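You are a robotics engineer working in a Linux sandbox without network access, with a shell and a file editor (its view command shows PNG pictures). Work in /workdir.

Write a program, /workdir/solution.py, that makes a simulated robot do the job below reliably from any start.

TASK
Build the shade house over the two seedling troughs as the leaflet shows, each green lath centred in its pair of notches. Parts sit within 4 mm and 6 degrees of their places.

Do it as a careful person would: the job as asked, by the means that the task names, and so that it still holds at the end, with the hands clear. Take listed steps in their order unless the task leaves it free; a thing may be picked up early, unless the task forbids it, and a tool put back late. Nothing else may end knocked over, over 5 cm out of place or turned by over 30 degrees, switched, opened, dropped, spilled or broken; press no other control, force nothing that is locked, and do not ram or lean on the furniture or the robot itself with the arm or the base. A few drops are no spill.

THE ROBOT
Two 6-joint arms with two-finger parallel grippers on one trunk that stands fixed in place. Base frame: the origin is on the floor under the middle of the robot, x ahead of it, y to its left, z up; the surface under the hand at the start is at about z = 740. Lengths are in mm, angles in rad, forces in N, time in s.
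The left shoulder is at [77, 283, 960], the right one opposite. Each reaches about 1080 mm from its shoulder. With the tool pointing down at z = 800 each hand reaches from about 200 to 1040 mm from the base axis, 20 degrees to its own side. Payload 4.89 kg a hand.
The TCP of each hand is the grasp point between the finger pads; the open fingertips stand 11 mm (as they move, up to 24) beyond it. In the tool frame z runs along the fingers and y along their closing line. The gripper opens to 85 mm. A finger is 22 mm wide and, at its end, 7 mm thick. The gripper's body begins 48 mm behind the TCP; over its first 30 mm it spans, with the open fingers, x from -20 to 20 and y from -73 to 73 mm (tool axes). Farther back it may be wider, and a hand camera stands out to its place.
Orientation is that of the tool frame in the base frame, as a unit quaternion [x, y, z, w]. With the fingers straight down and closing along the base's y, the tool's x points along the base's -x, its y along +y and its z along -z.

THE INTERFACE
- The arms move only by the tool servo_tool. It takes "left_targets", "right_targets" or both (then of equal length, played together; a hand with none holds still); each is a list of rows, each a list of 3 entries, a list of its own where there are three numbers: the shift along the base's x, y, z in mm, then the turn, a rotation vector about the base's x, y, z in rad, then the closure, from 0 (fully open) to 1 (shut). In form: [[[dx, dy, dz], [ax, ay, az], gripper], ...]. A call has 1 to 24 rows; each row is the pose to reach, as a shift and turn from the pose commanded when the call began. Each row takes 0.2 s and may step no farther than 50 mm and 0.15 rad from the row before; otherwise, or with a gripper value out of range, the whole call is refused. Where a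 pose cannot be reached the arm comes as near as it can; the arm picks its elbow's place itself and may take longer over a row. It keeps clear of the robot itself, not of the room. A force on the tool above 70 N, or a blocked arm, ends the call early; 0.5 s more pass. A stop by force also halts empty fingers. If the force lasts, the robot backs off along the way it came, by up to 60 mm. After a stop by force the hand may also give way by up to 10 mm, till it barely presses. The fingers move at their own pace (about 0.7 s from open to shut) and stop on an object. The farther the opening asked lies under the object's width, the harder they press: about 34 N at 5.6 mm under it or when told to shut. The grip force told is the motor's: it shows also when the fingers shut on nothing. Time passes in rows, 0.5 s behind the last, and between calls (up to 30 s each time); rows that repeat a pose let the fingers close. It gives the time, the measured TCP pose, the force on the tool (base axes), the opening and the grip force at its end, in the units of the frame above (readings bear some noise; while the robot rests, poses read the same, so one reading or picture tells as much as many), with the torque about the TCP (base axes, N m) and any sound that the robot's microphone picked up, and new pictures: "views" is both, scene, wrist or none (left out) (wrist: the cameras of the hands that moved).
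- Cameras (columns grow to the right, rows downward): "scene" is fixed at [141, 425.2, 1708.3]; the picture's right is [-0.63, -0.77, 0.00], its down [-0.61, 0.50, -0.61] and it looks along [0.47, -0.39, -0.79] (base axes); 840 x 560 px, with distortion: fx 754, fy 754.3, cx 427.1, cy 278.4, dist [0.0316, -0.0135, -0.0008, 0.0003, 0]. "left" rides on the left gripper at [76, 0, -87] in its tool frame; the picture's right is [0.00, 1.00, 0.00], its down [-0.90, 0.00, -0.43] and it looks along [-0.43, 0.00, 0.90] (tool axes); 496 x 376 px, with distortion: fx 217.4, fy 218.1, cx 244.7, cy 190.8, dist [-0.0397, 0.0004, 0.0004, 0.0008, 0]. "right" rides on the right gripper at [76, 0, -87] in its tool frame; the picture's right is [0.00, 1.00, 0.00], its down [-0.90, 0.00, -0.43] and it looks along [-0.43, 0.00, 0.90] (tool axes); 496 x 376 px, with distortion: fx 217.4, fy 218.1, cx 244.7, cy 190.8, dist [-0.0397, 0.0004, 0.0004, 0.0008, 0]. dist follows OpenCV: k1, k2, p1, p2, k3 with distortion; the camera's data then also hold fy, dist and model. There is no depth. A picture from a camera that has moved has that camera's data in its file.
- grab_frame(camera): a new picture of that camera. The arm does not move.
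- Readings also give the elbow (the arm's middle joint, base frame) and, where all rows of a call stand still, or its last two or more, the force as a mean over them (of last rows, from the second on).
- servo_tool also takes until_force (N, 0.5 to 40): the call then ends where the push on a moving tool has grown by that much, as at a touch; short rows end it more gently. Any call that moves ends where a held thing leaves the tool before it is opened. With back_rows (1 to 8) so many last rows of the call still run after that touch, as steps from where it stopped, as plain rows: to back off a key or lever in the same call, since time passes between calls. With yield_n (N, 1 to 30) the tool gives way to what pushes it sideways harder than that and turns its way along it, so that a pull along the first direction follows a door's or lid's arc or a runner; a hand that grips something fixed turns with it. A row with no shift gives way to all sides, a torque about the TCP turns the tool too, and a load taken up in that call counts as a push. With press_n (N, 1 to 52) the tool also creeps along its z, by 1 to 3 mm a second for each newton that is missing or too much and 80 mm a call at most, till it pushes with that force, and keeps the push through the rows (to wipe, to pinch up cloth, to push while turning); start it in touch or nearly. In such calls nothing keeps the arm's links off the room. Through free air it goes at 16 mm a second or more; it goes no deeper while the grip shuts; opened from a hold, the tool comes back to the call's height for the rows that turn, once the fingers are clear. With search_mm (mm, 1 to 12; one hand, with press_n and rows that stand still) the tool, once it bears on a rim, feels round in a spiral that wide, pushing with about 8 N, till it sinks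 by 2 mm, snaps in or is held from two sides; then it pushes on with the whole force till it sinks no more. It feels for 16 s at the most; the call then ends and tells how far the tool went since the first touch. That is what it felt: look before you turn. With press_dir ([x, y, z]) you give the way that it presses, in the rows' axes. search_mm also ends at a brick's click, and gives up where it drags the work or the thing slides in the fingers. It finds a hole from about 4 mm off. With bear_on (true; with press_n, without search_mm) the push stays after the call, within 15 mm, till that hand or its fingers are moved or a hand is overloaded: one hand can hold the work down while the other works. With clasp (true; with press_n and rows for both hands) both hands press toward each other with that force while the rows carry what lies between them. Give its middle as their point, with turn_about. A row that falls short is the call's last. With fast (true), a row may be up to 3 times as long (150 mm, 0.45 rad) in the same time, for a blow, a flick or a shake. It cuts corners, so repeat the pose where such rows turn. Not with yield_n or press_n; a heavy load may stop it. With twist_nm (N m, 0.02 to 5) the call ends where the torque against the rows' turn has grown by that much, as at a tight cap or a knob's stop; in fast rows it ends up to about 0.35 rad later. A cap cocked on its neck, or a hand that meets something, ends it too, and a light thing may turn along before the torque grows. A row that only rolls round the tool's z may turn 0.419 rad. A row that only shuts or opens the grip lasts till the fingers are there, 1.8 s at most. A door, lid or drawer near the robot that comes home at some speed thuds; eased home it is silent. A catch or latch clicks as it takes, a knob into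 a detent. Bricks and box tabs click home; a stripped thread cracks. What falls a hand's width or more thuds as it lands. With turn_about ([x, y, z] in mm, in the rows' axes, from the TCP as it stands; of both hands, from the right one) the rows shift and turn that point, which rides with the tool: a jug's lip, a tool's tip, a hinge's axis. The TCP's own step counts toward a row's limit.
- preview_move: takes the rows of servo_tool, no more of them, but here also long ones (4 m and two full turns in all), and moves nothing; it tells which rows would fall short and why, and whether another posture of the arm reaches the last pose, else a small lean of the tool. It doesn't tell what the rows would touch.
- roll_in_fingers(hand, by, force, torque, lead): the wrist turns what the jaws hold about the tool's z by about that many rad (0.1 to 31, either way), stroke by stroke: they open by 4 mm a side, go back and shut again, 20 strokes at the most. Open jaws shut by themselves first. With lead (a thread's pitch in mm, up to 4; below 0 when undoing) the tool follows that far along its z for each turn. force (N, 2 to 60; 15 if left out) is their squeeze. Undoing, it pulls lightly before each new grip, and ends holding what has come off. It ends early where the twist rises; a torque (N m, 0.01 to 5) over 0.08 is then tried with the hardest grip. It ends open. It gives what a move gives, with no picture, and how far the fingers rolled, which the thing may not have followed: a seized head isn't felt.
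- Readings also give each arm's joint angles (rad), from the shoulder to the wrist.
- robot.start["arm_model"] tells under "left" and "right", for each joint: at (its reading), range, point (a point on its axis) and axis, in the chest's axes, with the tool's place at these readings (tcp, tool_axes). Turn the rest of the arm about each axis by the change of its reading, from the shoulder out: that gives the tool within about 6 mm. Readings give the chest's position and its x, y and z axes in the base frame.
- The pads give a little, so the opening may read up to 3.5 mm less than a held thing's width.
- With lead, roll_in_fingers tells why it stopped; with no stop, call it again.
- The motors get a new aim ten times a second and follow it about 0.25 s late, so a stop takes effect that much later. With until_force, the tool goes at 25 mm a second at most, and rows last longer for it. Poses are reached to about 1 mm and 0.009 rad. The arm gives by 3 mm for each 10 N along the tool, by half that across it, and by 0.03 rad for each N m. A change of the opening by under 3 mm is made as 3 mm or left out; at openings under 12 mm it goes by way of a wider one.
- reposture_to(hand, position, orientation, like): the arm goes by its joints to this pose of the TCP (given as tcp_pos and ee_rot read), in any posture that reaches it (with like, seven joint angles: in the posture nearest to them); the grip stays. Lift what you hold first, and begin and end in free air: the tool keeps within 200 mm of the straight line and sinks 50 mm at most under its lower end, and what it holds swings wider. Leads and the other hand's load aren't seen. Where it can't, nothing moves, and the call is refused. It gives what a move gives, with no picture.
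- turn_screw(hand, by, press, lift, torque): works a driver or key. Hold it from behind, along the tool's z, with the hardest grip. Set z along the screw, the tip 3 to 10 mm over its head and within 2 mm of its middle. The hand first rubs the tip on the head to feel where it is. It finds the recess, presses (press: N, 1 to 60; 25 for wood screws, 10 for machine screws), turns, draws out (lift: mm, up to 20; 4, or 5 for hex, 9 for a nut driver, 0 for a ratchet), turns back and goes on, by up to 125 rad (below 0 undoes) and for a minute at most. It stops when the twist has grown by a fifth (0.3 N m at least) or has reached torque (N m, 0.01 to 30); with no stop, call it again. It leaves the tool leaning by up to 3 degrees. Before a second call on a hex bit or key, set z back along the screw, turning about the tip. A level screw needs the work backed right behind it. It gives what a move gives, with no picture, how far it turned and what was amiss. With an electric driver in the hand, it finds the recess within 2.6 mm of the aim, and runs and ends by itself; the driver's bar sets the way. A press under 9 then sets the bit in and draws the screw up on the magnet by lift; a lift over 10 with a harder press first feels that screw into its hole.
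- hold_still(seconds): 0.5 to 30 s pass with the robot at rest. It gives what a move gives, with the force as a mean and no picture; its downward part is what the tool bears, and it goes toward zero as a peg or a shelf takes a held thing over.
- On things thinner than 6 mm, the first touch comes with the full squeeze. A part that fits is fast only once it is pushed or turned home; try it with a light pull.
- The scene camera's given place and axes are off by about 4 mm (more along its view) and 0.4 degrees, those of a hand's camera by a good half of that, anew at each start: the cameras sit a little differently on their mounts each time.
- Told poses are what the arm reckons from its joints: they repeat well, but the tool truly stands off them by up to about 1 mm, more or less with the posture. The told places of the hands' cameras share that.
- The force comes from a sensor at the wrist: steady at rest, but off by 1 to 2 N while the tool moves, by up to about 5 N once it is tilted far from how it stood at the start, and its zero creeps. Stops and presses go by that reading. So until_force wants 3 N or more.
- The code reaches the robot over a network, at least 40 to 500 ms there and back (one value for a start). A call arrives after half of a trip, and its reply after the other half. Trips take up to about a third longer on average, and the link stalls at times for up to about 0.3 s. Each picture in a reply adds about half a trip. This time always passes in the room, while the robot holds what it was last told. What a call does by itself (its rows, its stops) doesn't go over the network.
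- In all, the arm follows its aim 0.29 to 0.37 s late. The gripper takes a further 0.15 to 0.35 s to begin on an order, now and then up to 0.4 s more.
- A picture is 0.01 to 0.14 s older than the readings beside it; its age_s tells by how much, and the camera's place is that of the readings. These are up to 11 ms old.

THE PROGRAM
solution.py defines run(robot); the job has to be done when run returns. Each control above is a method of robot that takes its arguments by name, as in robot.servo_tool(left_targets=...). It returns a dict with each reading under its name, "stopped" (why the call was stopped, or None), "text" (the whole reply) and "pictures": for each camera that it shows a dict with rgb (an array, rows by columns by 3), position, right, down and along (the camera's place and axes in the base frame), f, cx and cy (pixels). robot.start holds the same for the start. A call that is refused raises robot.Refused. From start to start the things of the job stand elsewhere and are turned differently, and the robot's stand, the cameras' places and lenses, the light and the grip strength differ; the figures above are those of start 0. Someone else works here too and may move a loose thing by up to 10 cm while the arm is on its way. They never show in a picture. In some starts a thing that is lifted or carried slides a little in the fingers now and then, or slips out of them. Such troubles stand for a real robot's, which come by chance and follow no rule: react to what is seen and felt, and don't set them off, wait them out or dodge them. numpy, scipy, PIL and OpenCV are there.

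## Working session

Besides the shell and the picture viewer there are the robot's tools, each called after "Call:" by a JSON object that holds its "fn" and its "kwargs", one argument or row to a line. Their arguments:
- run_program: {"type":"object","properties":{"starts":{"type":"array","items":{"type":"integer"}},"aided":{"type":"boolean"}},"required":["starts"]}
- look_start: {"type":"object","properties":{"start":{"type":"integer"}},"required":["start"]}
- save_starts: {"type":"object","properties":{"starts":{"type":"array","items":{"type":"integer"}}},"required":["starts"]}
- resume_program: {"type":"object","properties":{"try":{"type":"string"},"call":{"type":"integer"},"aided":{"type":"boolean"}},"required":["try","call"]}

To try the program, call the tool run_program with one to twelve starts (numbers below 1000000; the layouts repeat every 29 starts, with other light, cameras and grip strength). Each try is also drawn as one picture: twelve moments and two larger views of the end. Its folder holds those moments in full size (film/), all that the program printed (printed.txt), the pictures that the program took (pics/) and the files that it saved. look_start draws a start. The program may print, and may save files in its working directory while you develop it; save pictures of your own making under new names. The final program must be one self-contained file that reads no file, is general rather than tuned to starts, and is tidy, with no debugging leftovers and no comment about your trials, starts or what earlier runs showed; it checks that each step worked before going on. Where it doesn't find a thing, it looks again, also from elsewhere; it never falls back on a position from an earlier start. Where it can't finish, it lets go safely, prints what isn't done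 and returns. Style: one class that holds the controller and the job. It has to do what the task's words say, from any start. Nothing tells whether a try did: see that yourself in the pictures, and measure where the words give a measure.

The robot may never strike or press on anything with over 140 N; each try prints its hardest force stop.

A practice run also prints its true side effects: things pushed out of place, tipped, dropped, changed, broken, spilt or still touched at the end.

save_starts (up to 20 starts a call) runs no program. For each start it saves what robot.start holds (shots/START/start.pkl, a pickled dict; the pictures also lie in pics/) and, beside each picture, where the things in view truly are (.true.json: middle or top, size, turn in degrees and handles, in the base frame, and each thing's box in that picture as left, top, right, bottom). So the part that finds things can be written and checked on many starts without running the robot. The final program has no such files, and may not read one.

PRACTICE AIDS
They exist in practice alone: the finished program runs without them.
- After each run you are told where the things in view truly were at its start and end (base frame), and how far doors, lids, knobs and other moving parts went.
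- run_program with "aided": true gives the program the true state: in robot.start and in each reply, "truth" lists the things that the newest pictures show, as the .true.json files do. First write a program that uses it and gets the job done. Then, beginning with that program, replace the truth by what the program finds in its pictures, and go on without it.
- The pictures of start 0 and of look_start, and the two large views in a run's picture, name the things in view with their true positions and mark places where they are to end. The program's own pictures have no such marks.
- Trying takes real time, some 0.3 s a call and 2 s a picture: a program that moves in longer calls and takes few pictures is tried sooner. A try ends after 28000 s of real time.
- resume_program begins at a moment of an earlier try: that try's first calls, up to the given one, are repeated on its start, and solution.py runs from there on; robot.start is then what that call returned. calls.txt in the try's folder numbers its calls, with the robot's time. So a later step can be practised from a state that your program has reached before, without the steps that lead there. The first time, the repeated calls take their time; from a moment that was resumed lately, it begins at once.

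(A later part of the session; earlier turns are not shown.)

Call:
{"fn": "run_program", "kwargs": {
  "starts": [0,3],
  "aided": true
}}

```text
start 0: the program ran to its end; ended at 1080 s after 663 calls; force stops 0; side effects: none; picture: runs/008_start0/film.png
truly, at the start (base frame, mm): seedling trough middle [495.0, 376.0, 772.0], turned 87.0 degrees; seedling trough middle [607.0, 340.0, 772.0], turned 87.0 degrees; round post middle [725.0, 388.0, 825.0], turned -90.0 degrees; round post middle [725.0, 328.0, 825.0], turned -90.0 degrees; round post middle [725.0, 268.0, 825.0], turned -90.0 degrees; round post middle [725.0, 208.0, 825.0], turned -90.0 degrees; notched beam middle [549.0, -2.0, 761.0], turned -90.0 degrees; notched beam middle [496.0, -2.0, 761.0], turned -90.0 degrees; green lath middle [645.0, -182.0, 757.0], turned -90.0 degrees; green lath middle [645.0, -226.0, 757.0], turned -90.0 degrees; green lath middle [645.0, -270.0, 757.0], turned -90.0 degrees; green lath middle [645.0, -314.0, 757.0], turned -90.0 degrees; green lath middle [645.0, -358.0, 757.0], turned -90.0 degrees; green lath middle [645.0, -402.0, 757.0], turned -90.0 degrees; shade house leaflet middle [929.0, -90.0, 873.0], turned -88.0 degrees; shade house floor middle [680.0, -2.0, 762.0], turned -90.0 degrees
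truly, at the end (base frame, mm): seedling trough middle [642.0, -2.0, 786.0], turned -90.0 degrees; seedling trough middle [718.0, -2.0, 786.0], turned -90.0 degrees; round post middle [610.0, -124.0, 827.0], turned -135.0 degrees; round post middle [750.0, 120.0, 827.0], turned -106.0 degrees; round post middle [750.0, -124.0, 827.0], turned -118.0 degrees; round post middle [610.0, 120.0, 827.0], turned 124.0 degrees; notched beam middle [610.0, -2.0, 891.0], turned -90.0 degrees; notched beam middle [751.0, -2.0, 891.0], turned -90.0 degrees; green lath middle [666.0, -93.0, 902.0], turned -90.0 degrees; green lath middle [679.0, 16.0, 899.0], turned -90.0 degrees; green lath middle [680.0, 90.0, 899.0], turned -90.0 degrees; green lath middle [680.0, 53.0, 899.0], turned -90.0 degrees; green lath middle [680.0, -20.0, 899.0], turned -90.0 degrees; green lath middle [680.0, -57.0, 899.0], turned -90.0 degrees
Trying again: a post did not go into its place
Trying again: a post did not go into its place
The shade house is built.

start 3: the program ran to its end; ended at 406 s after 259 calls; force stops 0; side effects: none; picture: runs/008_start3/film.png
truly, at the start (base frame, mm): seedling trough middle [431.0, 314.0, 772.0], turned 76.0 degrees; seedling trough middle [535.0, 298.0, 772.0], turned -90.0 degrees; round post middle [625.0, 388.0, 825.0], turned -90.0 degrees; round post middle [625.0, 328.0, 825.0], turned -90.0 degrees; round post middle [625.0, 268.0, 825.0], turned -90.0 degrees; round post middle [625.0, 208.0, 825.0], turned -90.0 degrees; notched beam middle [449.0, -2.0, 761.0], turned -90.0 degrees; notched beam middle [396.0, -2.0, 761.0], turned -90.0 degrees; green lath middle [545.0, -182.0, 757.0], turned -90.0 degrees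; green lath middle [545.0, -226.0, 757.0], turned -90.0 degrees; green lath middle [545.0, -270.0, 757.0], turned -90.0 degrees; green lath middle [545.0, -314.0, 757.0], turned -90.0 degrees; green lath middle [545.0, -358.0, 757.0], turned -90.0 degrees; green lath middle [545.0, -402.0, 757.0], turned -90.0 degrees; shade house leaflet middle [852.0, 41.0, 873.0], turned -94.0 degrees; shade house floor middle [580.0, -2.0, 762.0], turned -90.0 degrees
truly, at the end (base frame, mm): seedling trough middle [618.0, -2.0, 786.0], turned -90.0 degrees; seedling trough middle [535.0, 298.0, 772.0], turned -90.0 degrees; round post middle [625.0, 388.0, 825.0], turned -90.0 degrees; round post middle [625.0, 328.0, 825.0], turned -90.0 degrees; round post middle [625.0, 268.0, 825.0], turned -90.0 degrees; round post middle [625.0, 208.0, 825.0], turned -90.0 degrees; notched beam middle [449.0, -2.0, 761.0], turned -90.0 degrees; notched beam middle [396.0, -2.0, 761.0], turned -90.0 degrees; green lath middle [545.0, -182.0, 757.0], turned -90.0 degrees; green lath middle [545.0, -226.0, 757.0], turned -90.0 degrees; green lath middle [545.0, -270.0, 757.0], turned -90.0 degrees; green lath middle [545.0, -314.0, 757.0], turned -90.0 degrees; green lath middle [545.0, -358.0, 757.0], turned -90.0 degrees; green lath middle [545.0, -402.0, 757.0], turned -90.0 degrees
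Trying again: something has been moved
Trying again: something has been moved
Trying again: something has been moved
Trying again: something has been moved
Trying again: something has been moved
Trying again: something has been moved
Trying again: something has been moved
Trying again: something has been moved
Trying again: something has been moved
Trying again: something has been moved
Trying again: something has been moved
Trying again: something has been moved
Trying again: something has been moved
Trying again: something has been moved
Trying again: something has been moved
Trying again: something has been moved
Stopping: too many attempts have failed
Not done: 1 x trough, 4 x post, 2 x beam, 6 x lath
```

```bash
cd /workdir; grep -v judge runs/008_start0/notes.txt | cut -c1-150 | head -150
```

```text
[34] calibrated left 4 1.0 [680.12  -2.04 761.5 ]
[62] calibrated right 4 1.0 [680.16  -1.86 762.  ]
[69] take trough left 0.6 [607.1 339.8 765.6] [ 0.4 -0.2  0.1] 51.0
[79]   grip 0.98 49 [-0.   0.2 -0.7] [ 1.2 -0.1 -0.1]
[79]   off [ -0.7  -0.2 -25.2] 1.5
[81]   felt True 0.5 [0.  0.5]
[85]   put 1.0 76 0.1 0.1 [717.8  -2.2 780.4]
[90] take trough left 0.4 [493.9 375.8 765.1] [ 0.8 -0.1  0.1] 51.0
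[99]   grip 1.0 50 [-0.1  0.3 -1. ] [1.8 0.2 0. ]
[99]   off [ -0.8  -0.2 -25.2] 1.8
[101]   felt True -0.6 [0.9 0. ]
[105]   put 1.0 76 0.3 0.1 [642.4  -2.1 780.4]
[109] take post left 1.1 [724.6 267.9 824.8] [-0.4 -0.  -0. ] 29.0
[119]   grip 0.71 28 [-7.   0.4  1.4] [-0.2 -5.7  0. ]
[119]   off [ -3.6   0.5 -31.8] 5.5
[122]   grip 0.54 24 [4.1 0.1 0.2] [ 0.   8.1 -0. ]
[122]   off [ -1.8   1.  -25.9] 7.9
[125]   grip 0.53 20 [-7.1 -0.3 -0.3] [ -0.  -10.8   0. ]
[125]   off [  1.3  -0.5 -25.6] 10.7
[128]   felt True 13.2 [ 0.4 -0.4]
[129]   felt True 13.1 [ 0.8 -0.2]
[132]   grip 0.58 26 [11.3  0.3  0.3] [ 0.3 15.9 -0.2]
[132]   off [ -1.3  -0.1 -25.2] 16.3
[135]   grip 0.59 25 [-4.1  0.4  0.7] [ 0.1 -4.  -0.1]
[135]   off [ -1.2  -0.2 -25.9] 3.9
[138]   grip 0.61 24 [-6.9 -0.5 -0.2] [ -0.3 -10.6   0.1]
[138]   off [  1.4   0.3 -25.9] 11.0
[141]   felt True 12.4 [ 0.1 -0.3]
[142]   felt True 12.2 [ 0.6 -0.4]
[145]   grip 0.64 28 [8.1 0.  1. ] [-0.2  9.7  0.1]
[145]   off [  1.8  -0.4 -25.1] 9.7
[148]   grip 0.64 27 [0.1 0.1 0. ] [-0.  -0.1  0. ]
[148]   off [  0.4  -0.6 -25.8] 0.3
[150]   felt True -2.5 [ 0.4 -0.4]
[154]   put 0.92 52 0.3 0.1 [ 749.9 -124.   826.2]
[159] take post left 0.0 [724.8 327.9 824.5] [ 0.3  0.  -0. ] 29.0
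[169]   grip 0.73 29 [-0.8  0.1  1.1] [-0.1  0.1 -0. ]
[169]   off [ -0.6   0.1 -31.5] 0.2
[171]   felt True -0.8 [0.1 0.2]
[175]   put 0.82 47 0.4 0.1 [749.9 120.  826.2]
[179] take post left 0.4 [724.6 207.9 825.1] [ 0.2  0.3 -0. ] 29.0
[188]   grip 0.58 23 [-5.8 -0.5 -0.3] [ 0.2 -5.4  0. ]
[188]   off [ -0.3   0.5 -32. ] 5.5
[191]   grip 0.66 26 [-0.6 -0.1  1.4] [0.1 0.3 0. ]
[191]   off [ -0.7   0.6 -24.3] 0.4
[193]   felt True 12.6 [0.1 0.6]
[194]   felt True 12.6 [0.6 0.2]
[197]   grip 0.71 28 [-1.4 -0.1  0.4] [ 0.1 -0.4  0. ]
[197]   off [ -1.2   0.2 -24.9] 0.3
[199]   felt True 11.9 [-0.2 -0.6]
[200]   felt True 11.7 [ 0.8 -0.3]
[203]   grip 0.67 26 [ 0.3 -0.1  0.4] [0.1 0.8 0. ]
[203]   off [  1.2  -0.2 -25.4] 0.5
[205]   felt True 11.4 [-0.   0.2]
[206]   felt True 10.8 [ 1.  -0.1]
[209]   grip 0.69 27 [-2.4 -0.1 -1. ] [ 0.  -2.4  0. ]
[209]   off [ -1.5  -0.1 -26.8] 1.9
[211]   felt True 11.3 [-0.1 -0.6]
[212]   felt True 11.5 [ 0.5 -0.9]
[215]   grip 0.71 28 [ 1.9 -0.   0.6] [0.1 2.4 0. ]
[215]   off [  1.5   0.8 -25.6] 2.6
[218]   grip 0.66 25 [ 8.4 -0.1  1.2] [ 0.1  8.5 -0. ]
[218]   off [  0.2  -0.  -25.3] 8.4
[221]   grip 0.67 28 [-5.8  0.1 -0.5] [-0.1 -5.6 -0. ]
[221]   off [ -0.2   0.2 -26.5] 5.4
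[224]   felt True 11.4 [0.2 0. ]
[225]   felt True 11.4 [ 0.4 -0.2]
[228]   grip 0.72 29 [-0.9 -0.1 -0. ] [ 0.1 -0.6  0. ]
[228]   off [  0.2  -2.5 -25.6] 0.3
[230]   felt True 11.2 [-0.1 -0.1]
[231]   felt True 11.1 [ 0.3 -0.4]
[232] PRINT Trying again: a post did not go into its place
[280] take post left 0.7 [724.8 387.9 824.9] [ 0.2 -0.1 -0. ] 29.0
[289]   doubt post [ 564. -250.  771.] 0.69 33 0.11
[289]   grip 0.74 29 [-0.6 -0.9  1.4] [-0.1  0.4  0. ]
[289]   off [ -0.5   1.5 -30.1] 0.7
[291]   felt True -1.1 [0.1 0.2]
[295]   put 0.73 41 0.7 0.1 [ 609.4 -123.7  826.5]
[310] take post right 13.9 [ 567.2 -253.7  773.2] [ 1.  -1.2  0. ] 29.0
[320]   doubt trough [642.  -2. 781.] 1.0 38 0.48
[320]   doubt post [750. 120. 827.] 0.8 24 0.09
[320]   grip 0.94 16 [ -8.4  -0.  -13.5] [ 0.   0.6 -0. ]
[320]   off [  1.6   2.3 -48.8] 0.7
[322]   felt True 18.8 [-0.4 -0.4]
[323]   felt True 18.6 [ 0.  -0.2]
[326]   grip 0.81 15 [ 0.6 -0.1  0.2] [-0.   0.1  0. ]
[326]   off [  0.1   0.4 -25.2] 0.3
[328]   felt True 18.1 [-0.7  0.6]
[329]   felt True 18.1 [-0.3  0.1]
[332]   grip 0.81 15 [ 0.  -0.   0.2] [-0.   0.1  0. ]
[332]   off [  1.5  -0.2 -25.6] 0.2
[334]   felt True 17.9 [-0.2  0.2]
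[335]   felt True 18.0 [0.2 0.6]
[338]   grip 0.85 16 [ 0.  -0.1  0.3] [-0.  0.  0.]
[338]   off [ -2.5   0.8 -25.3] 0.2
[340]   felt True 17.6 [-0.2  0.3]
[341]   felt True 17.6 [0. 0.]
[344]   doubt trough [643.  -2. 781.] 1.0 37 0.48
[344]   grip 0.76 14 [ 0.1 -0.   0.2] [-0. -0.  0.]
[344]   off [  1.    1.4 -25.5] 0.3
[346]   felt True 17.6 [-0.   0.2]
[347]   felt True 17.6 [-0.1  0.3]
[350]   grip 0.86 16 [-0.  -0.   0.2] [ 0.  -0.1 -0. ]
[350]   off [ -0.2  -2.7 -25.3] 0.3
[352]   felt True 16.6 [-0.1 -0.1]
[353]   felt True 14.6 [-0.6  0. ]
[354] PRINT Trying again: a post did not go into its place
[378] take post left 0.3 [749.8 120.3 826. ] [-0.9 -0.4 -0. ] 29.0
[385]   grip 0.82 33 [-1.7  0.   1.5] [-0.1 -0.2 -0. ]
[385]   off [ -2.3  -0.3 -30.8] 0.2
[387]   felt True -1.6 [0.1 0.1]
[391]   put 0.83 47 0.3 0.1 [750.1 119.6 826.2]
[396] take post left 0.0 [610.4 119.7 826.5] [-0.2 -0.  -0. ] 29.0
[403]   grip 0.68 28 [-0.8 -0.1  1.3] [0.  0.3 0. ]
[403]   off [ -1.1   0.6 -30.5] 0.4
[405]   felt True -1.9 [-0.1  0.7]
[409]   put 0.75 43 0.4 0.2 [609.4 120.2 827.2]
[414] take beam left 1.8 [495.9  -1.7 760.7] [-0.1  0.3 -0. ] 33.0
[422]   grip 0.7 54 [-0.   0.5 -0.6] [ 0.  -1.6 -0. ]
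[422]   off [  0.7  -0.3 -31.8] 1.4
[424]   felt True -0.4 [0.4 0.4]
[428]   put 0.72 102 0.5 0.2 [750.4  -2.4 890.6]
[433] take beam left 1.8 [548.9  -1.8 760.9] [-0.2  0.3  0. ] 33.0
[441]   grip 0.76 58 [ 0.2 -0.1 -0.3] [ 0.  -0.5 -0. ]
[441]   off [  0.4  -0.3 -30.7] 0.5
[443]   felt True -0.5 [0.3 0.1]
[447]   put 0.69 99 0.7 0.3 [609.6  -1.8 891.6]
[454] take lath right 0.7 [ 645.7 -269.9  756.9] [0.4 1.4 0. ] 27.0
[463]   grip 0.95 36 [0.  0.2 0.4] [ 0.  -0.   0.1]
[463]   off [  0.4  -0.8 -24.1] 0.0
[465]   felt True 5.0 [0.4 0.4]
[466]   felt True 3.0 [0.7 0.1]
[469]   grip 1.0 38 [-0.   0.   0.3] [0.  2.1 0. ]
[469]   off [ -0.3  -0.2 -17.8] 2.1
[472]   grip 0.97 37 [-0.   0.   0.1] [ 0.  -0.2 -0. ]
[472]   off [  0.2  -0.5 -18. ] 0.5
[474]   felt True 5.0 [-0.1 -0.3]
[475]   felt True 5.1 [0.4 0.3]
[478]   grip 0.97 37 [ 0.  -0.   0.2] [0.  0.1 0.1]
[478]   off [  1.2   1.  -17.1] 0.3
[480]   felt True 4.7 [-0.   0.5]
[481]   felt True 2.7 [0.3 0.2]
[484]   grip 1.0 40 [0.  0.  0.4] [-0.   2.2 -0. ]
[484]   off [ -2.8   0.5 -17.7] 2.5
[487]   grip 0.98 39 [-0.   0.   0.1] [ 0.   0.1 -0. ]
[487]   off [ -0.5   0.1 -18.3] 0.2
[489]   felt True 3.9 [0.3 0.5]
[490]   felt True 2.6 [0.1 0.3]
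[493]   grip 1.0 42 [-0.1  0.  -0. ] [0.  2.1 0. ]
[493]   off [  0.4   1.3 -18.4] 2.0
```

```bash
cd /workdir; grep -v "judge" runs/008_start3/notes.txt | cut -c1-150 | head -24;  grep "judge" runs/008_start3/notes.txt | sed -n 48,62p
```

```text
[33] calibrated left 4 1.0 [579.85  -1.3  762.03]
[61] calibrated right 4 1.0 [580.47  -1.39 761.6 ]
[68] take trough left 0.6 [430.9 314.  766.5] [ 0.8 -0.5  0.1] 51.0
[78]   grip 0.98 49 [-0.   0.4 -0.3] [ 2.9 -0.1 -0. ]
[78]   off [ -1.8   0.1 -24. ] 2.9
[81]   grip 0.98 48 [-0.  -0.  -0.1] [-0.  -0.1  0. ]
[81]   off [ -0.4  -0.8 -18. ] 0.3
[83]   felt True 0.6 [-0.1 -0.1]
[87]   put 1.0 76 0.1 0.0 [618.   -1.5 780.8]
[92]   doubt post [625. 328. 825.] 1.0 19 0.16
[92] PRINT Trying again: something has been moved
[103]   doubt post [625. 328. 825.] 1.0 19 0.17
[103] PRINT Trying again: something has been moved
[114]   doubt post [625. 328. 825.] 1.0 19 0.16
[114] PRINT Trying again: something has been moved
[125]   doubt post [625. 329. 825.] 1.0 19 0.17
[125] PRINT Trying again: something has been moved
[136]   doubt post [625. 328. 825.] 1.0 19 0.15
[136] PRINT Trying again: something has been moved
[147]   doubt post [625. 328. 825.] 1.0 18 0.17
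[147] PRINT Trying again: something has been moved
[158]   doubt post [625. 328. 825.] 1.0 19 0.16
[158] PRINT Trying again: something has been moved
[170]   doubt post [625. 329. 824.] 1.0 19 0.16
[61]   judge lath 0.65 495 1.0 [ 545.7 -232.1  750.9]
[61]   judge lath 0.98 407 1.0 [ 545.5 -401.8  756.3]
[61]   judge lath 0.85 350 1.0 [ 545.2 -401.4  756.6]
[61]   judge lath 0.99 784 1.0 [ 545.4 -269.8  756.4]
[61]   judge lath 0.78 565 1.0 [ 544.9 -270.4  758. ]
[61]   judge lath 0.97 480 0.96 [ 545.5 -357.8  756.3]
[61]   judge lath 0.78 376 0.97 [ 545.  -358.3  758.3]
[61]   judge lath 0.97 693 1.0 [ 545.5 -313.9  756.5]
[61]   judge lath 0.76 568 1.0 [ 545.3 -313.9  756.6]
[61]   judge lath 0.26 205 0.64 [ 543.5 -286.9  758.8]
[61]   judge lath 0.27 216 0.63 [ 543.8 -286.8  759.7]
[61]   judge lath 0.29 236 0.56 [ 547.6 -243.8  760.3]
[61]   judge lath 0.28 228 0.58 [ 548.5 -247.1  756.3]
[99]   judge post 0.9 53 1.0 [624.2 388.2 824.9]
[99]   judge post 0.93 100 0.73 [624.7 328.3 825.1]
```

```bash
cd /workdir; grep -v judge runs/008_start0/notes.txt | cut -c1-150 | tail -n +151 | grep -v " off " | head -90
```

```text
[496]   grip 0.98 41 [-0.   0.  -0.1] [0.  0.2 0. ]
[498]   felt True -1.0 [0.1 0.5]
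[502]   put 0.97 64 0.7 0.3 [679.8  89.7 899.7]
[507] take lath right 0.5 [ 645.4 -313.9  757. ] [-0.3  0.   0.1] 27.0
[515]   grip 0.95 35 [-0.3 -0.1  0. ] [-0.   0.1 -0.1]
[517]   felt True -0.5 [0.  0.3]
[521]   put 0.94 62 0.6 0.3 [680.   53.4 899.5]
[526] take lath right 0.4 [ 645.  -226.5  757. ] [ 0.2 -0.   0.1] 27.0
[534]   grip 0.95 35 [-0.1 -0.3  0.3] [-0.   0.2 -0.3]
[536]   felt True -0.7 [-0.3 -0.5]
[540]   put 0.97 64 1.3 0.4 [679.4  16.4 899.7]
[545] take lath right 0.7 [ 645.6 -357.8  757. ] [0.4 0.  0.1] 27.0
[553]   grip 1.0 37 [ 0.2 -0.   0.2] [-0.   0.4 -0.1]
[555]   felt True 4.3 [-0.   0.4]
[556]   felt False -0.7 [-0.  -0.7]
[560]   doubt trough [718.  -2. 782.] 0.59 52 0.45
[560]   doubt trough [642.  -1. 782.] 1.0 28 0.46
[560]   put 0.97 64 1.0 0.2 [680.  -20.1 899.9]
[565] take lath right 0.8 [ 645.8 -401.7  757.1] [0.4 0.3 0. ] 27.0
[573]   grip 0.95 37 [0.  0.3 1.3] [-0.   1.3  0.2]
[575]   felt True 3.7 [0.5 0.3]
[576]   felt True 3.7 [0.3 0.2]
[579]   grip 0.97 38 [-0.  -0.1 -0.8] [-0.   0.2  0. ]
[581]   felt True 4.7 [0.1 0.1]
[582]   felt True 4.6 [ 0.2 -0.1]
[585]   grip 1.0 37 [-0.  -0.  -0.2] [-0.   0.2  0. ]
[587]   felt True 5.0 [0.1 0.4]
[588]   felt True 5.0 [-0.   0.4]
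[591]   grip 0.95 35 [-0.   0.  -0.1] [-0.  -0.1 -0. ]
[593]   felt True 2.1 [0.2 0.1]
[594]   felt True 2.1 [-0.3  0.3]
[597]   grip 0.95 35 [ 0.   0.  -0.2] [-0.  -1.5 -0. ]
[599]   felt True 5.0 [-0.1  0.1]
[600]   felt True 4.7 [-0.   0.3]
[603]   grip 0.97 36 [-0.  -0.  -0.5] [-0.   0.1  0. ]
[605]   felt True -0.9 [-0.1  0.2]
[609]   put 0.91 60 2.1 0.3 [680.4 -57.  900.5]
[614] take lath right 1.8 [ 645.6 -181.6  756.9] [0.1 0.6 0.1] 27.0
[622]   grip 1.0 35 [-0.1 -0.  -0.1] [-0.   0.2  0.2]
[624]   felt True 1.5 [0.9 0.7]
[628]   put 0.89 59 3.1 0.9 [680.3 -93.5 900.7]
[636]   doubt post [ 750. -123.  827.] 0.52 26 0.3
[640] take lath right 1.3 [732.8 -92.2 904.4] [ 0.   0.1 -0. ] 27.0
[648]   grip 0.71 32 [18.1 -0.6  0.7] [-0.   0.6  0.1]
[651]   grip 0.77 34 [ 9.8 -0.1  0.4] [-0.   0.6  0. ]
[654]   grip 0.95 36 [10.2  0.   1.2] [ 0.  4. -0.]
[657]   felt True 0.2 [0.4 0.2]
[661]   doubt lath [680. -91. 900.] 0.46 59 1.0
[661]   put 0.45 26 0.2 0.0 [680.  -91.6 900.4]
[664] PRINT The shade house is built.
```

View /workdir/runs/008_start0/film.png

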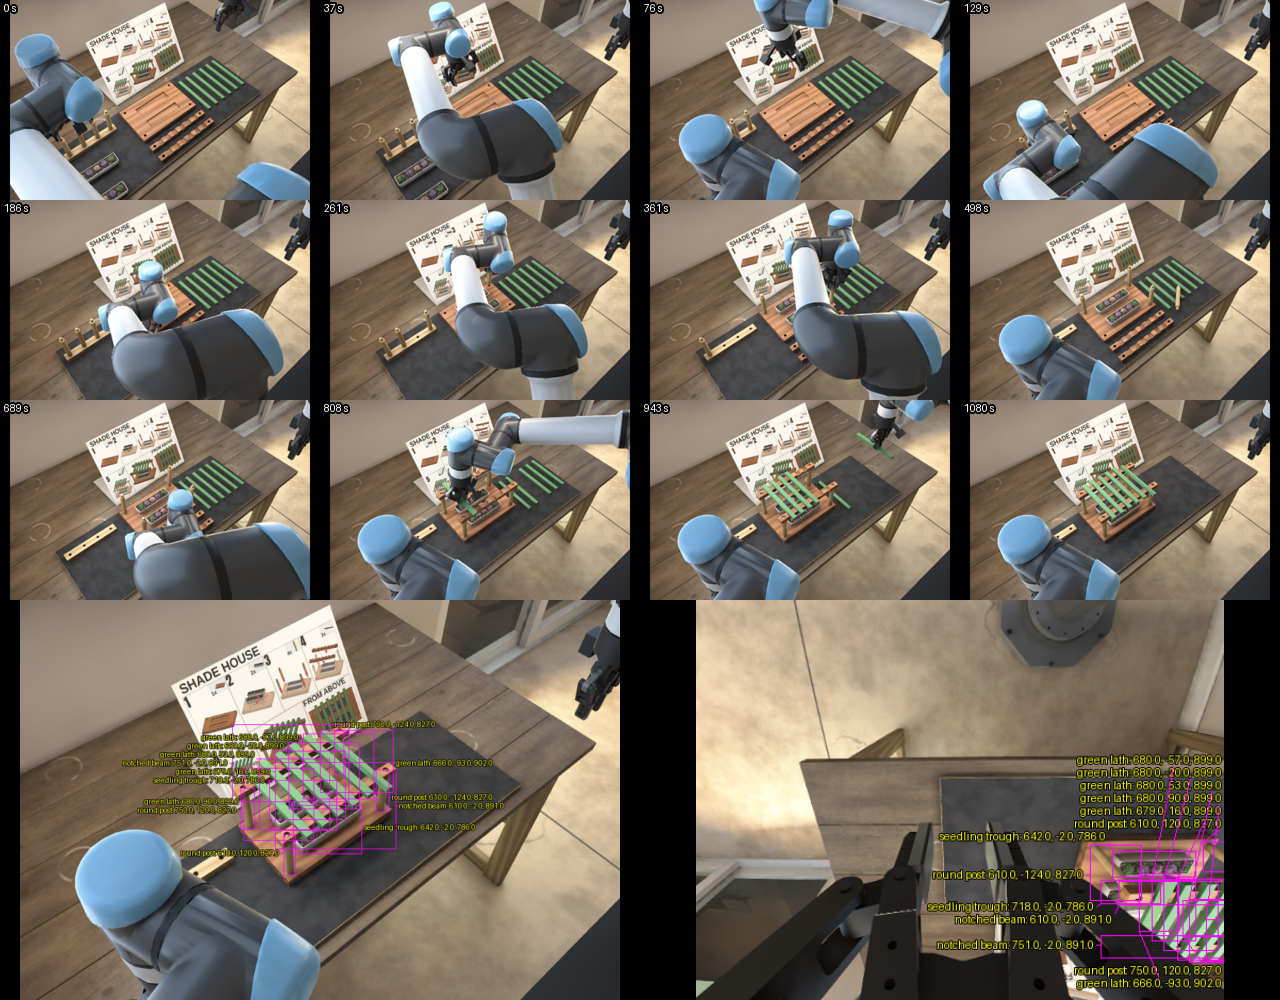

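```bash
cd /workdir && ls dev dev/src runs | head -100 && wc -l dev/src/*.py && cat dev/src/10_head.py dev/src/20_arm.py
```

```text
dev:
base0.py
build.py
calls.py
col.py
dev_run.py
layouts.py
m1.py
m2.py
m3.py
rec.py
sheet.py
sim.py
src
survey_run.py
t1.py
t2.py
t3.py
t4.py
t5.py
t6.py
util.py
vis0.py

dev/src:
10_head.py
20_arm.py
30_vision.py
40_find.py
50_plan.py
60_job.py

runs:
002_start1
004_start0
005_start0
006_start11
006_start13
006_start17
006_start2
006_start20
006_start21
006_start4
006_start8
007_start31
007_start37
007_start40
007_start46
008_start0
008_start3
  148 dev/src/10_head.py
  169 dev/src/20_arm.py
  287 dev/src/30_vision.py
  241 dev/src/40_find.py
  133 dev/src/50_plan.py
  199 dev/src/60_job.py
 1177 total
"""Builds the shade house: troughs, posts, beams and laths, in the leaflet's order.

Lengths are in mm. Poses are 4x4 matrices in the base frame. A part's own frame has its
origin in the part's middle, x along its length and z out of its upper face.
"""
import itertools
from types import SimpleNamespace as Record

import cv2
import numpy as np
from scipy.spatial.transform import Rotation

SIDE = {"left": 1, "right": -1}
UPPER_ARM, FOREARM, WRIST_OFFSET, WRIST_LINK, HAND_LENGTH = 425.0, 392.0, 134.0, 100.0, 242.0
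CAMERA = (76.0, 0.0, -87.0)
OPEN, RELEASE, HOVER, LIFT = 85.0, 5.5, 65.0, 30.0
TABLE_Z, BOARD = 740.0, 12.0
SIZE = {
    "board": (860.0, 320.0, BOARD),
    "rack": (220.0, 30.0, 18.0),
    "leaflet": (420.0, 297.0, 2.0),
    "floor": (280.0, 176.0, 20.0),
    "trough": (160.0, 40.0, 30.0),
    "post": (138.0, 18.0, 18.0),
    "beam": (280.0, 22.0, 18.0),
    "lath": (200.0, 16.0, 11.0),
}
HOLE_X, HOLE_Y, RECESS_Y = 122.0, 70.0, 38.0
RECESS_DEPTH, NOTCH_DEPTH, TENON, PLANT_HEIGHT = 6.0, 6.0, 14.0, 10.0
SEAT_DEPTH = {"trough": RECESS_DEPTH, "post": TENON, "beam": TENON, "lath": NOTCH_DEPTH}
NOTCHES = (-90.0, -54.0, -18.0, 18.0, 54.0, 90.0)
RACK_ON_BOARD = (-300.0, 100.0, 15.0)
RACK_HOLES = (-90.0, -30.0, 30.0, 90.0)
LEAFLET_LEAN = 62.0
# Each kind's colour as log(red / green), log(blue / green) and how far it may stray.
COLOUR = {
    "board": (0.0, 0.0, 0.07),
    "leaflet": (0.02, -0.04, 0.07),
    "rack": (0.12, -0.25, 0.10),
    "floor": (0.30, -0.27, 0.07),
    "trough": (0.19, 0.12, 0.11),
    "post": (0.18, -0.36, 0.07),
    "beam": (0.30, -0.27, 0.07),
    "lath": (-0.28, -0.32, 0.11),
}
# The table top about the middle of the work; walls stand behind it and beside it.
TABLE_X, TABLE_Y, CELL = (-270.0, 430.0), (-680.0, 680.0), 2.5
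UP = np.array([0.0, 0.0, 1.0])
TOOL_DOWN = np.diag([-1.0, 1.0, -1.0, 1.0])


def frame(at=(0, 0, 0), turn=(0, 0, 0)):
    """The pose with this origin and this rotation vector."""
    pose = np.eye(4)
    pose[:3, :3] = cv2.Rodrigues(np.array(turn, float))[0]
    pose[:3, 3] = at
    return pose


def spin(axis, degrees):
    return frame(turn=np.eye(3)["xyz".index(axis)] * np.radians(degrees))


def inverse(pose):
    result = np.eye(4)
    result[:3, :3] = pose[:3, :3].T
    result[:3, 3] = -pose[:3, 3] @ pose[:3, :3]
    return result


def carry(pose, points):
    return points @ pose[:3, :3].T + pose[:3, 3]


def turn_of(pose):
    return Rotation.from_matrix(pose[:3, :3]).as_rotvec()


def length(vectors):
    return np.linalg.norm(vectors, axis=-1)


def unit(vectors):
    return vectors / np.maximum(length(vectors), 1e-9)[..., None]


def raised(pose, height):
    return frame((0, 0, height)) @ pose


def apart(first, second):
    """The distance in mm and the angle in degrees between two poses."""
    return length(first[:3, 3] - second[:3, 3]), np.degrees(length(turn_of(first @ inverse(second))))


def tool_at(place, yaw=0.0, pitch=0.0):
    """The tool pointing down, pitched toward its camera's side and then turned about the vertical."""
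    return frame(place) @ spin("z", yaw) @ spin("y", pitch) @ TOOL_DOWN


def rectangle(x0, x1, y0, y1):
    return [(x0, y0), (x1, y0), (x1, y1), (x0, y1)]


def circle(centre, radius, sides=16):
    """Corners, anticlockwise, of a polygon whose sides touch the circle."""
    angles = np.arange(sides) * 2 * np.pi / sides
    return np.add(centre, np.c_[np.cos(angles), np.sin(angles)] * radius / np.cos(np.pi / sides))


# The turns that leave a part looking the same.
SYMMETRIES = {
    "trough": [spin("z", 0), spin("z", 180)],
    "post": [spin("y", end) @ spin("x", roll) for end in (0, 180) for roll in range(0, 360, 15)],
    "beam": [spin("z", 0), spin("z", 180)],
    "lath": [spin("z", turn) @ spin("x", roll) for turn in (0, 180) for roll in (0, 180)],
}


class Setback(Exception):
    """A step went wrong in a way that another attempt may mend; the text says how."""


class Stuck(Exception):
    """The job can't go on; the text says why."""


class ShadeHouseBuilder:
    """Finds the parts with the hand cameras, plans the grips and builds the house."""

    def __init__(self, robot):
        self.robot = robot
        self.outlines = {kind: self.build_outline(kind) for kind in SIZE}
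        self.hand_shapes, self.grip_tables = {}, {}
        counts = {"trough": 2, "post": 4, "beam": 2, "lath": 6}
        self.parts = [Record(kind=kind, pose=None, seat=None, last_place=(650.0, 0.0))
                      for kind in SIZE for _ in range(counts.get(kind, 1))]
        self.board, self.rack, self.leaflet, self.floor = self.parts[:4]
        self.middle = np.array([650.0, 0.0, TABLE_Z])
        self.seats = []
        self.bumps = 0
        self.hands = {}
        for name, side in SIDE.items():
            base = np.add(robot.start["chest position"], robot.start["arm_model"][name]["point"][0])
            self.hands[name] = Record(name=name, side=side, base=base, opening=OPEN, load=None, grip=None,
                                      width=0.0, parked=False,                                      mounts=[], mount=None, camera_fix=np.eye(4))
        self.take_readings(robot.start)

    # ---------------------------------------------------------- reach and room

    @staticmethod
    def posture(hand, tools):
        """Where the arm lies for these tool poses, and how awkward that is (inf: out of reach)."""
        tools = np.array(tools).reshape(-1, 4, 4)
        along = tools[:, :3, 2]
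        wrist = tools[:, :3, 3] - HAND_LENGTH * along
        away = (wrist - hand.base)[:, :2]
        heading = np.arctan2(away[:, 1], away[:, 0]) + hand.side * np.arcsin(np.minimum(WRIST_OFFSET / length(away), 1))
        axis = np.c_[-np.sin(heading), np.cos(heading), 0 * heading]
        link = np.cross(along, axis)
        bend, link = length(link), unit(link)
        knuckle = wrist - WRIST_LINK * link
        reach = knuckle + hand.side * WRIST_OFFSET * axis - hand.base
        stretch = length(reach)
        forward = (stretch ** 2 + UPPER_ARM ** 2 - FOREARM ** 2) / (2 * stretch)
        rise = np.sqrt(np.maximum(UPPER_ARM ** 2 - forward ** 2, 0))
        elbow = unit(reach) * forward[:, None] + np.cross(unit(reach), axis) * rise[:, None]
        roll = np.arctan2(np.sum(np.cross(link, tools[:, :3, 0]) * along, 1), -np.sum(link * tools[:, :3, 0], 1))
        across = -np.minimum(hand.side * tools[:, 1, 3], hand.side * wrist[:, 1])
        effort = (np.maximum(stretch - 740, 0) / 35) ** 2 + 0.1 * roll ** 2 + np.maximum(across, 0) / 300
        effort[(stretch > 806) | (stretch < 190) | (bend < 0.45) | (np.abs(roll) > 2.9) | (across > 300)] = np.inf
        joints = [wrist, knuckle] + [hand.base + reach + share * (elbow - reach) for share in (0, 0.25, 0.5)]
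        return Record(effort=effort, yaw=heading + roll, joints=np.vstack(joints))

    def robot_spheres(self, hand, tools, gap):
        """Spheres (x, y, z, radius) that cover the hand, wrist and forearm at all these tool poses."""
        shape, joints = self.hand_spheres(gap), self.posture(hand, tools).joints
        return np.vstack([self.swept(shape, tools), np.c_[joints, np.full(len(joints), 62.0)]])

    @staticmethod
    def swept(spheres, poses):
        return np.vstack([np.c_[carry(pose, spheres[:, :3]), spheres[:, 3]] for pose in poses])

    @staticmethod
    def part_spheres(kind):
        x, y, z = np.array(SIZE[kind]) / 2
        radius = min(y, z, 9.0)
        steps = [np.linspace(radius - half, half - radius, min(int(np.ceil(2 * half / radius)) - 1, 36)) for half in (x, y, z)]
        return np.array([(*place, radius) for place in itertools.product(*steps)])

    def clearance(self, spheres, things, enough=40.0):
        """The least distance from the spheres to the table, the walls and the things, up to enough."""
        low, high = spheres[:, :3] - spheres[:, 3:], spheres[:, :3] + spheres[:, 3:]
        least = min(enough, *(low.min(0) - self.middle)[1:] - (TABLE_Y[0], 0),
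                    *(TABLE_X[1], TABLE_Y[1]) - (high.max(0) - self.middle)[:2])
        for pose, half, radius in itertools.chain(*map(self.solids, things)):
            extent = np.abs(pose[:3, :3]) @ half + radius + max(least, 0)
            near = spheres[np.all((low < pose[:3, 3] + extent) & (high > pose[:3, 3] - extent), 1)]
            if len(near):
                beyond = np.abs(carry(inverse(pose), near[:, :3])) - half
                distance = length(np.maximum(beyond, 0)) + np.minimum(beyond.max(1), 0)
                least = min(least, np.min(distance - near[:, 3]) - radius)
        return least

    def between(self, hand, start, goal, stride=45.0):
        """Even steps from start to goal, turning the way round that the wrist allows."""
        ends = []
        for pose, near in zip((start, goal), self.posture(hand, [start, goal]).yaw):
            lean = unit(np.cross(pose[:3, 2], UP)) * np.arccos(np.clip(-pose[2, 2], -1, 1))
            level = frame(turn=-lean) @ pose @ TOOL_DOWN
            yaw = near + (np.arctan2(level[1, 0], level[0, 0]) - near + np.pi) % (2 * np.pi) - np.pi
            ends.append(np.r_[pose[:3, 3], lean, yaw])
        change = ends[1] - ends[0]
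        count = int(max(length(change[:3]) / stride, (length(change[3:6]) + abs(change[6])) / 0.11)) + 1
        steps = np.linspace(*ends, count + 1)[1:]
        return [frame(step[:3], step[3:6]) @ frame(turn=step[6] * UP) @ TOOL_DOWN for step in steps]

    def route(self, hand, start, goal, gap, load=None, grip=None):
        """Corners of the lowest free way up, across and down to the goal; None if there is none."""
        things = [thing for thing in self.things() if thing is not load]

        def free(first, second, margin):
            tools = [first] + self.between(hand, first, second, 15.0)
            if not np.isfinite(self.posture(hand, tools).effort[1:]).all():
                return False
            spheres = self.robot_spheres(hand, tools, gap)
            if load is not None and margin > 0:
                spheres = np.vstack([spheres, self.swept(self.part_spheres(load.kind), np.array(tools) @ inverse(grip))])
            return self.clearance(spheres, things, margin + 1) >= margin

        lowest = max(start[2, 3], goal[2, 3])
        for top in np.arange(lowest, max(lowest + 1, 1160), 15.0):
            first, last = (raised(pose, top - pose[2, 3]) for pose in (start, goal))
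            steps = self.between(hand, first, last)
            detours = [[frame((-back, 0, 0)) @ steps[len(steps) // 2]] for back in (100, 200)] if top > 950 else []
            for via in [[]] + detours:
                corners = [first] + via + [last]
                if all(free(a, b, 14.0) for a, b in zip(corners, corners[1:])):
                    return corners + [goal] if free(start, first, -1.0) and free(last, goal, -1.0) else None
        return None

    # ------------------------------------------------------------------ moving

    def take_readings(self, reply):
        for name, hand in self.hands.items():
            hand.tool = frame(reply[name + "_tcp_pos"], Rotation.from_quat(reply[name + "_ee_rot"]).as_rotvec())
            hand.gap = reply[name + "_finger_gap"]
            if hand.load is not None:
                hand.load.pose = hand.tool @ inverse(hand.grip)

    def play(self, hand, tools, **options):
        """Sends the tool through these poses and tells whether it was stopped on the way."""
        closure = float(np.clip(1 - hand.opening / OPEN, 0, 1))
        for first in range(0, len(tools), 24):
            rows = [[(tool[:3, 3] - hand.tool[:3, 3]).tolist(), turn_of(tool @ inverse(hand.tool)).tolist(), closure]
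                    for tool in tools[first:first + 24]]
            reply = self.robot.servo_tool(**{hand.name + "_targets": rows}, **options)
            self.take_readings(reply)
            if reply["stopped"] and "force on the tool changed" not in reply["stopped"]:
                self.note("STOP", reply["stopped"])
            self.check_load(hand)
            if reply["stopped"]:
                return True
        return False

    def check_load(self, hand):
        """Notices when the fingers have lost what they held."""
        if hand.load is not None and hand.gap < hand.width - 5:
            part, hand.load = hand.load, None
            self.lose(part)
            raise Setback(f"a {part.kind} slipped out of the fingers")

    def glide(self, hand, goal, stride=45.0):
        """Goes straight to the goal through free air, and back again if it meets something."""
        start = hand.tool
        if self.play(hand, self.between(hand, start, goal, stride)):
            self.bumps += 1
            self.play(hand, self.between(hand, hand.tool, start, 20.0))
            raise (Stuck if self.bumps > 3 else Setback)("the arm was stopped on its way")

    def feel(self, hand, goal, force, stride=2.5):
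        """Creeps to the goal and tells whether the tool touched something first."""
        return self.play(hand, self.between(hand, hand.tool, goal, stride), until_force=force)

    def set_opening(self, hand, opening):
        if opening != hand.opening:
            hand.opening = opening
            self.play(hand, [hand.tool] * 3)

    def travel(self, hand, goal):
        """Goes round everything to the goal and tells whether it got there."""
        for other in self.hands.values():
            if other is not hand and not other.parked:
                self.park(other)
        hand.parked = False
        return self.follow_route(hand, goal)

    def follow_route(self, hand, goal):
        for _ in range(2):
            corners = self.route(hand, hand.tool, goal, max(hand.gap, hand.opening), hand.load, hand.grip)
            if corners is None:
                return False
            for corner in corners:
                if max(apart(hand.tool, corner)) > (1.5 if corner is goal else 6):
                    self.glide(hand, corner)
            if max(apart(hand.tool, goal)) < 3:
                return True
        return False

    def park(self, hand):
        """Takes the hand up and aside, out of the other arm's way."""
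        aside = tool_at((400, 400 * hand.side, 1060))
        if not self.follow_route(hand, aside):
            self.glide(hand, raised(hand.tool, max(40, 1040 - hand.tool[2, 3])), 15.0)
            self.follow_route(hand, aside)
        hand.parked = True
```

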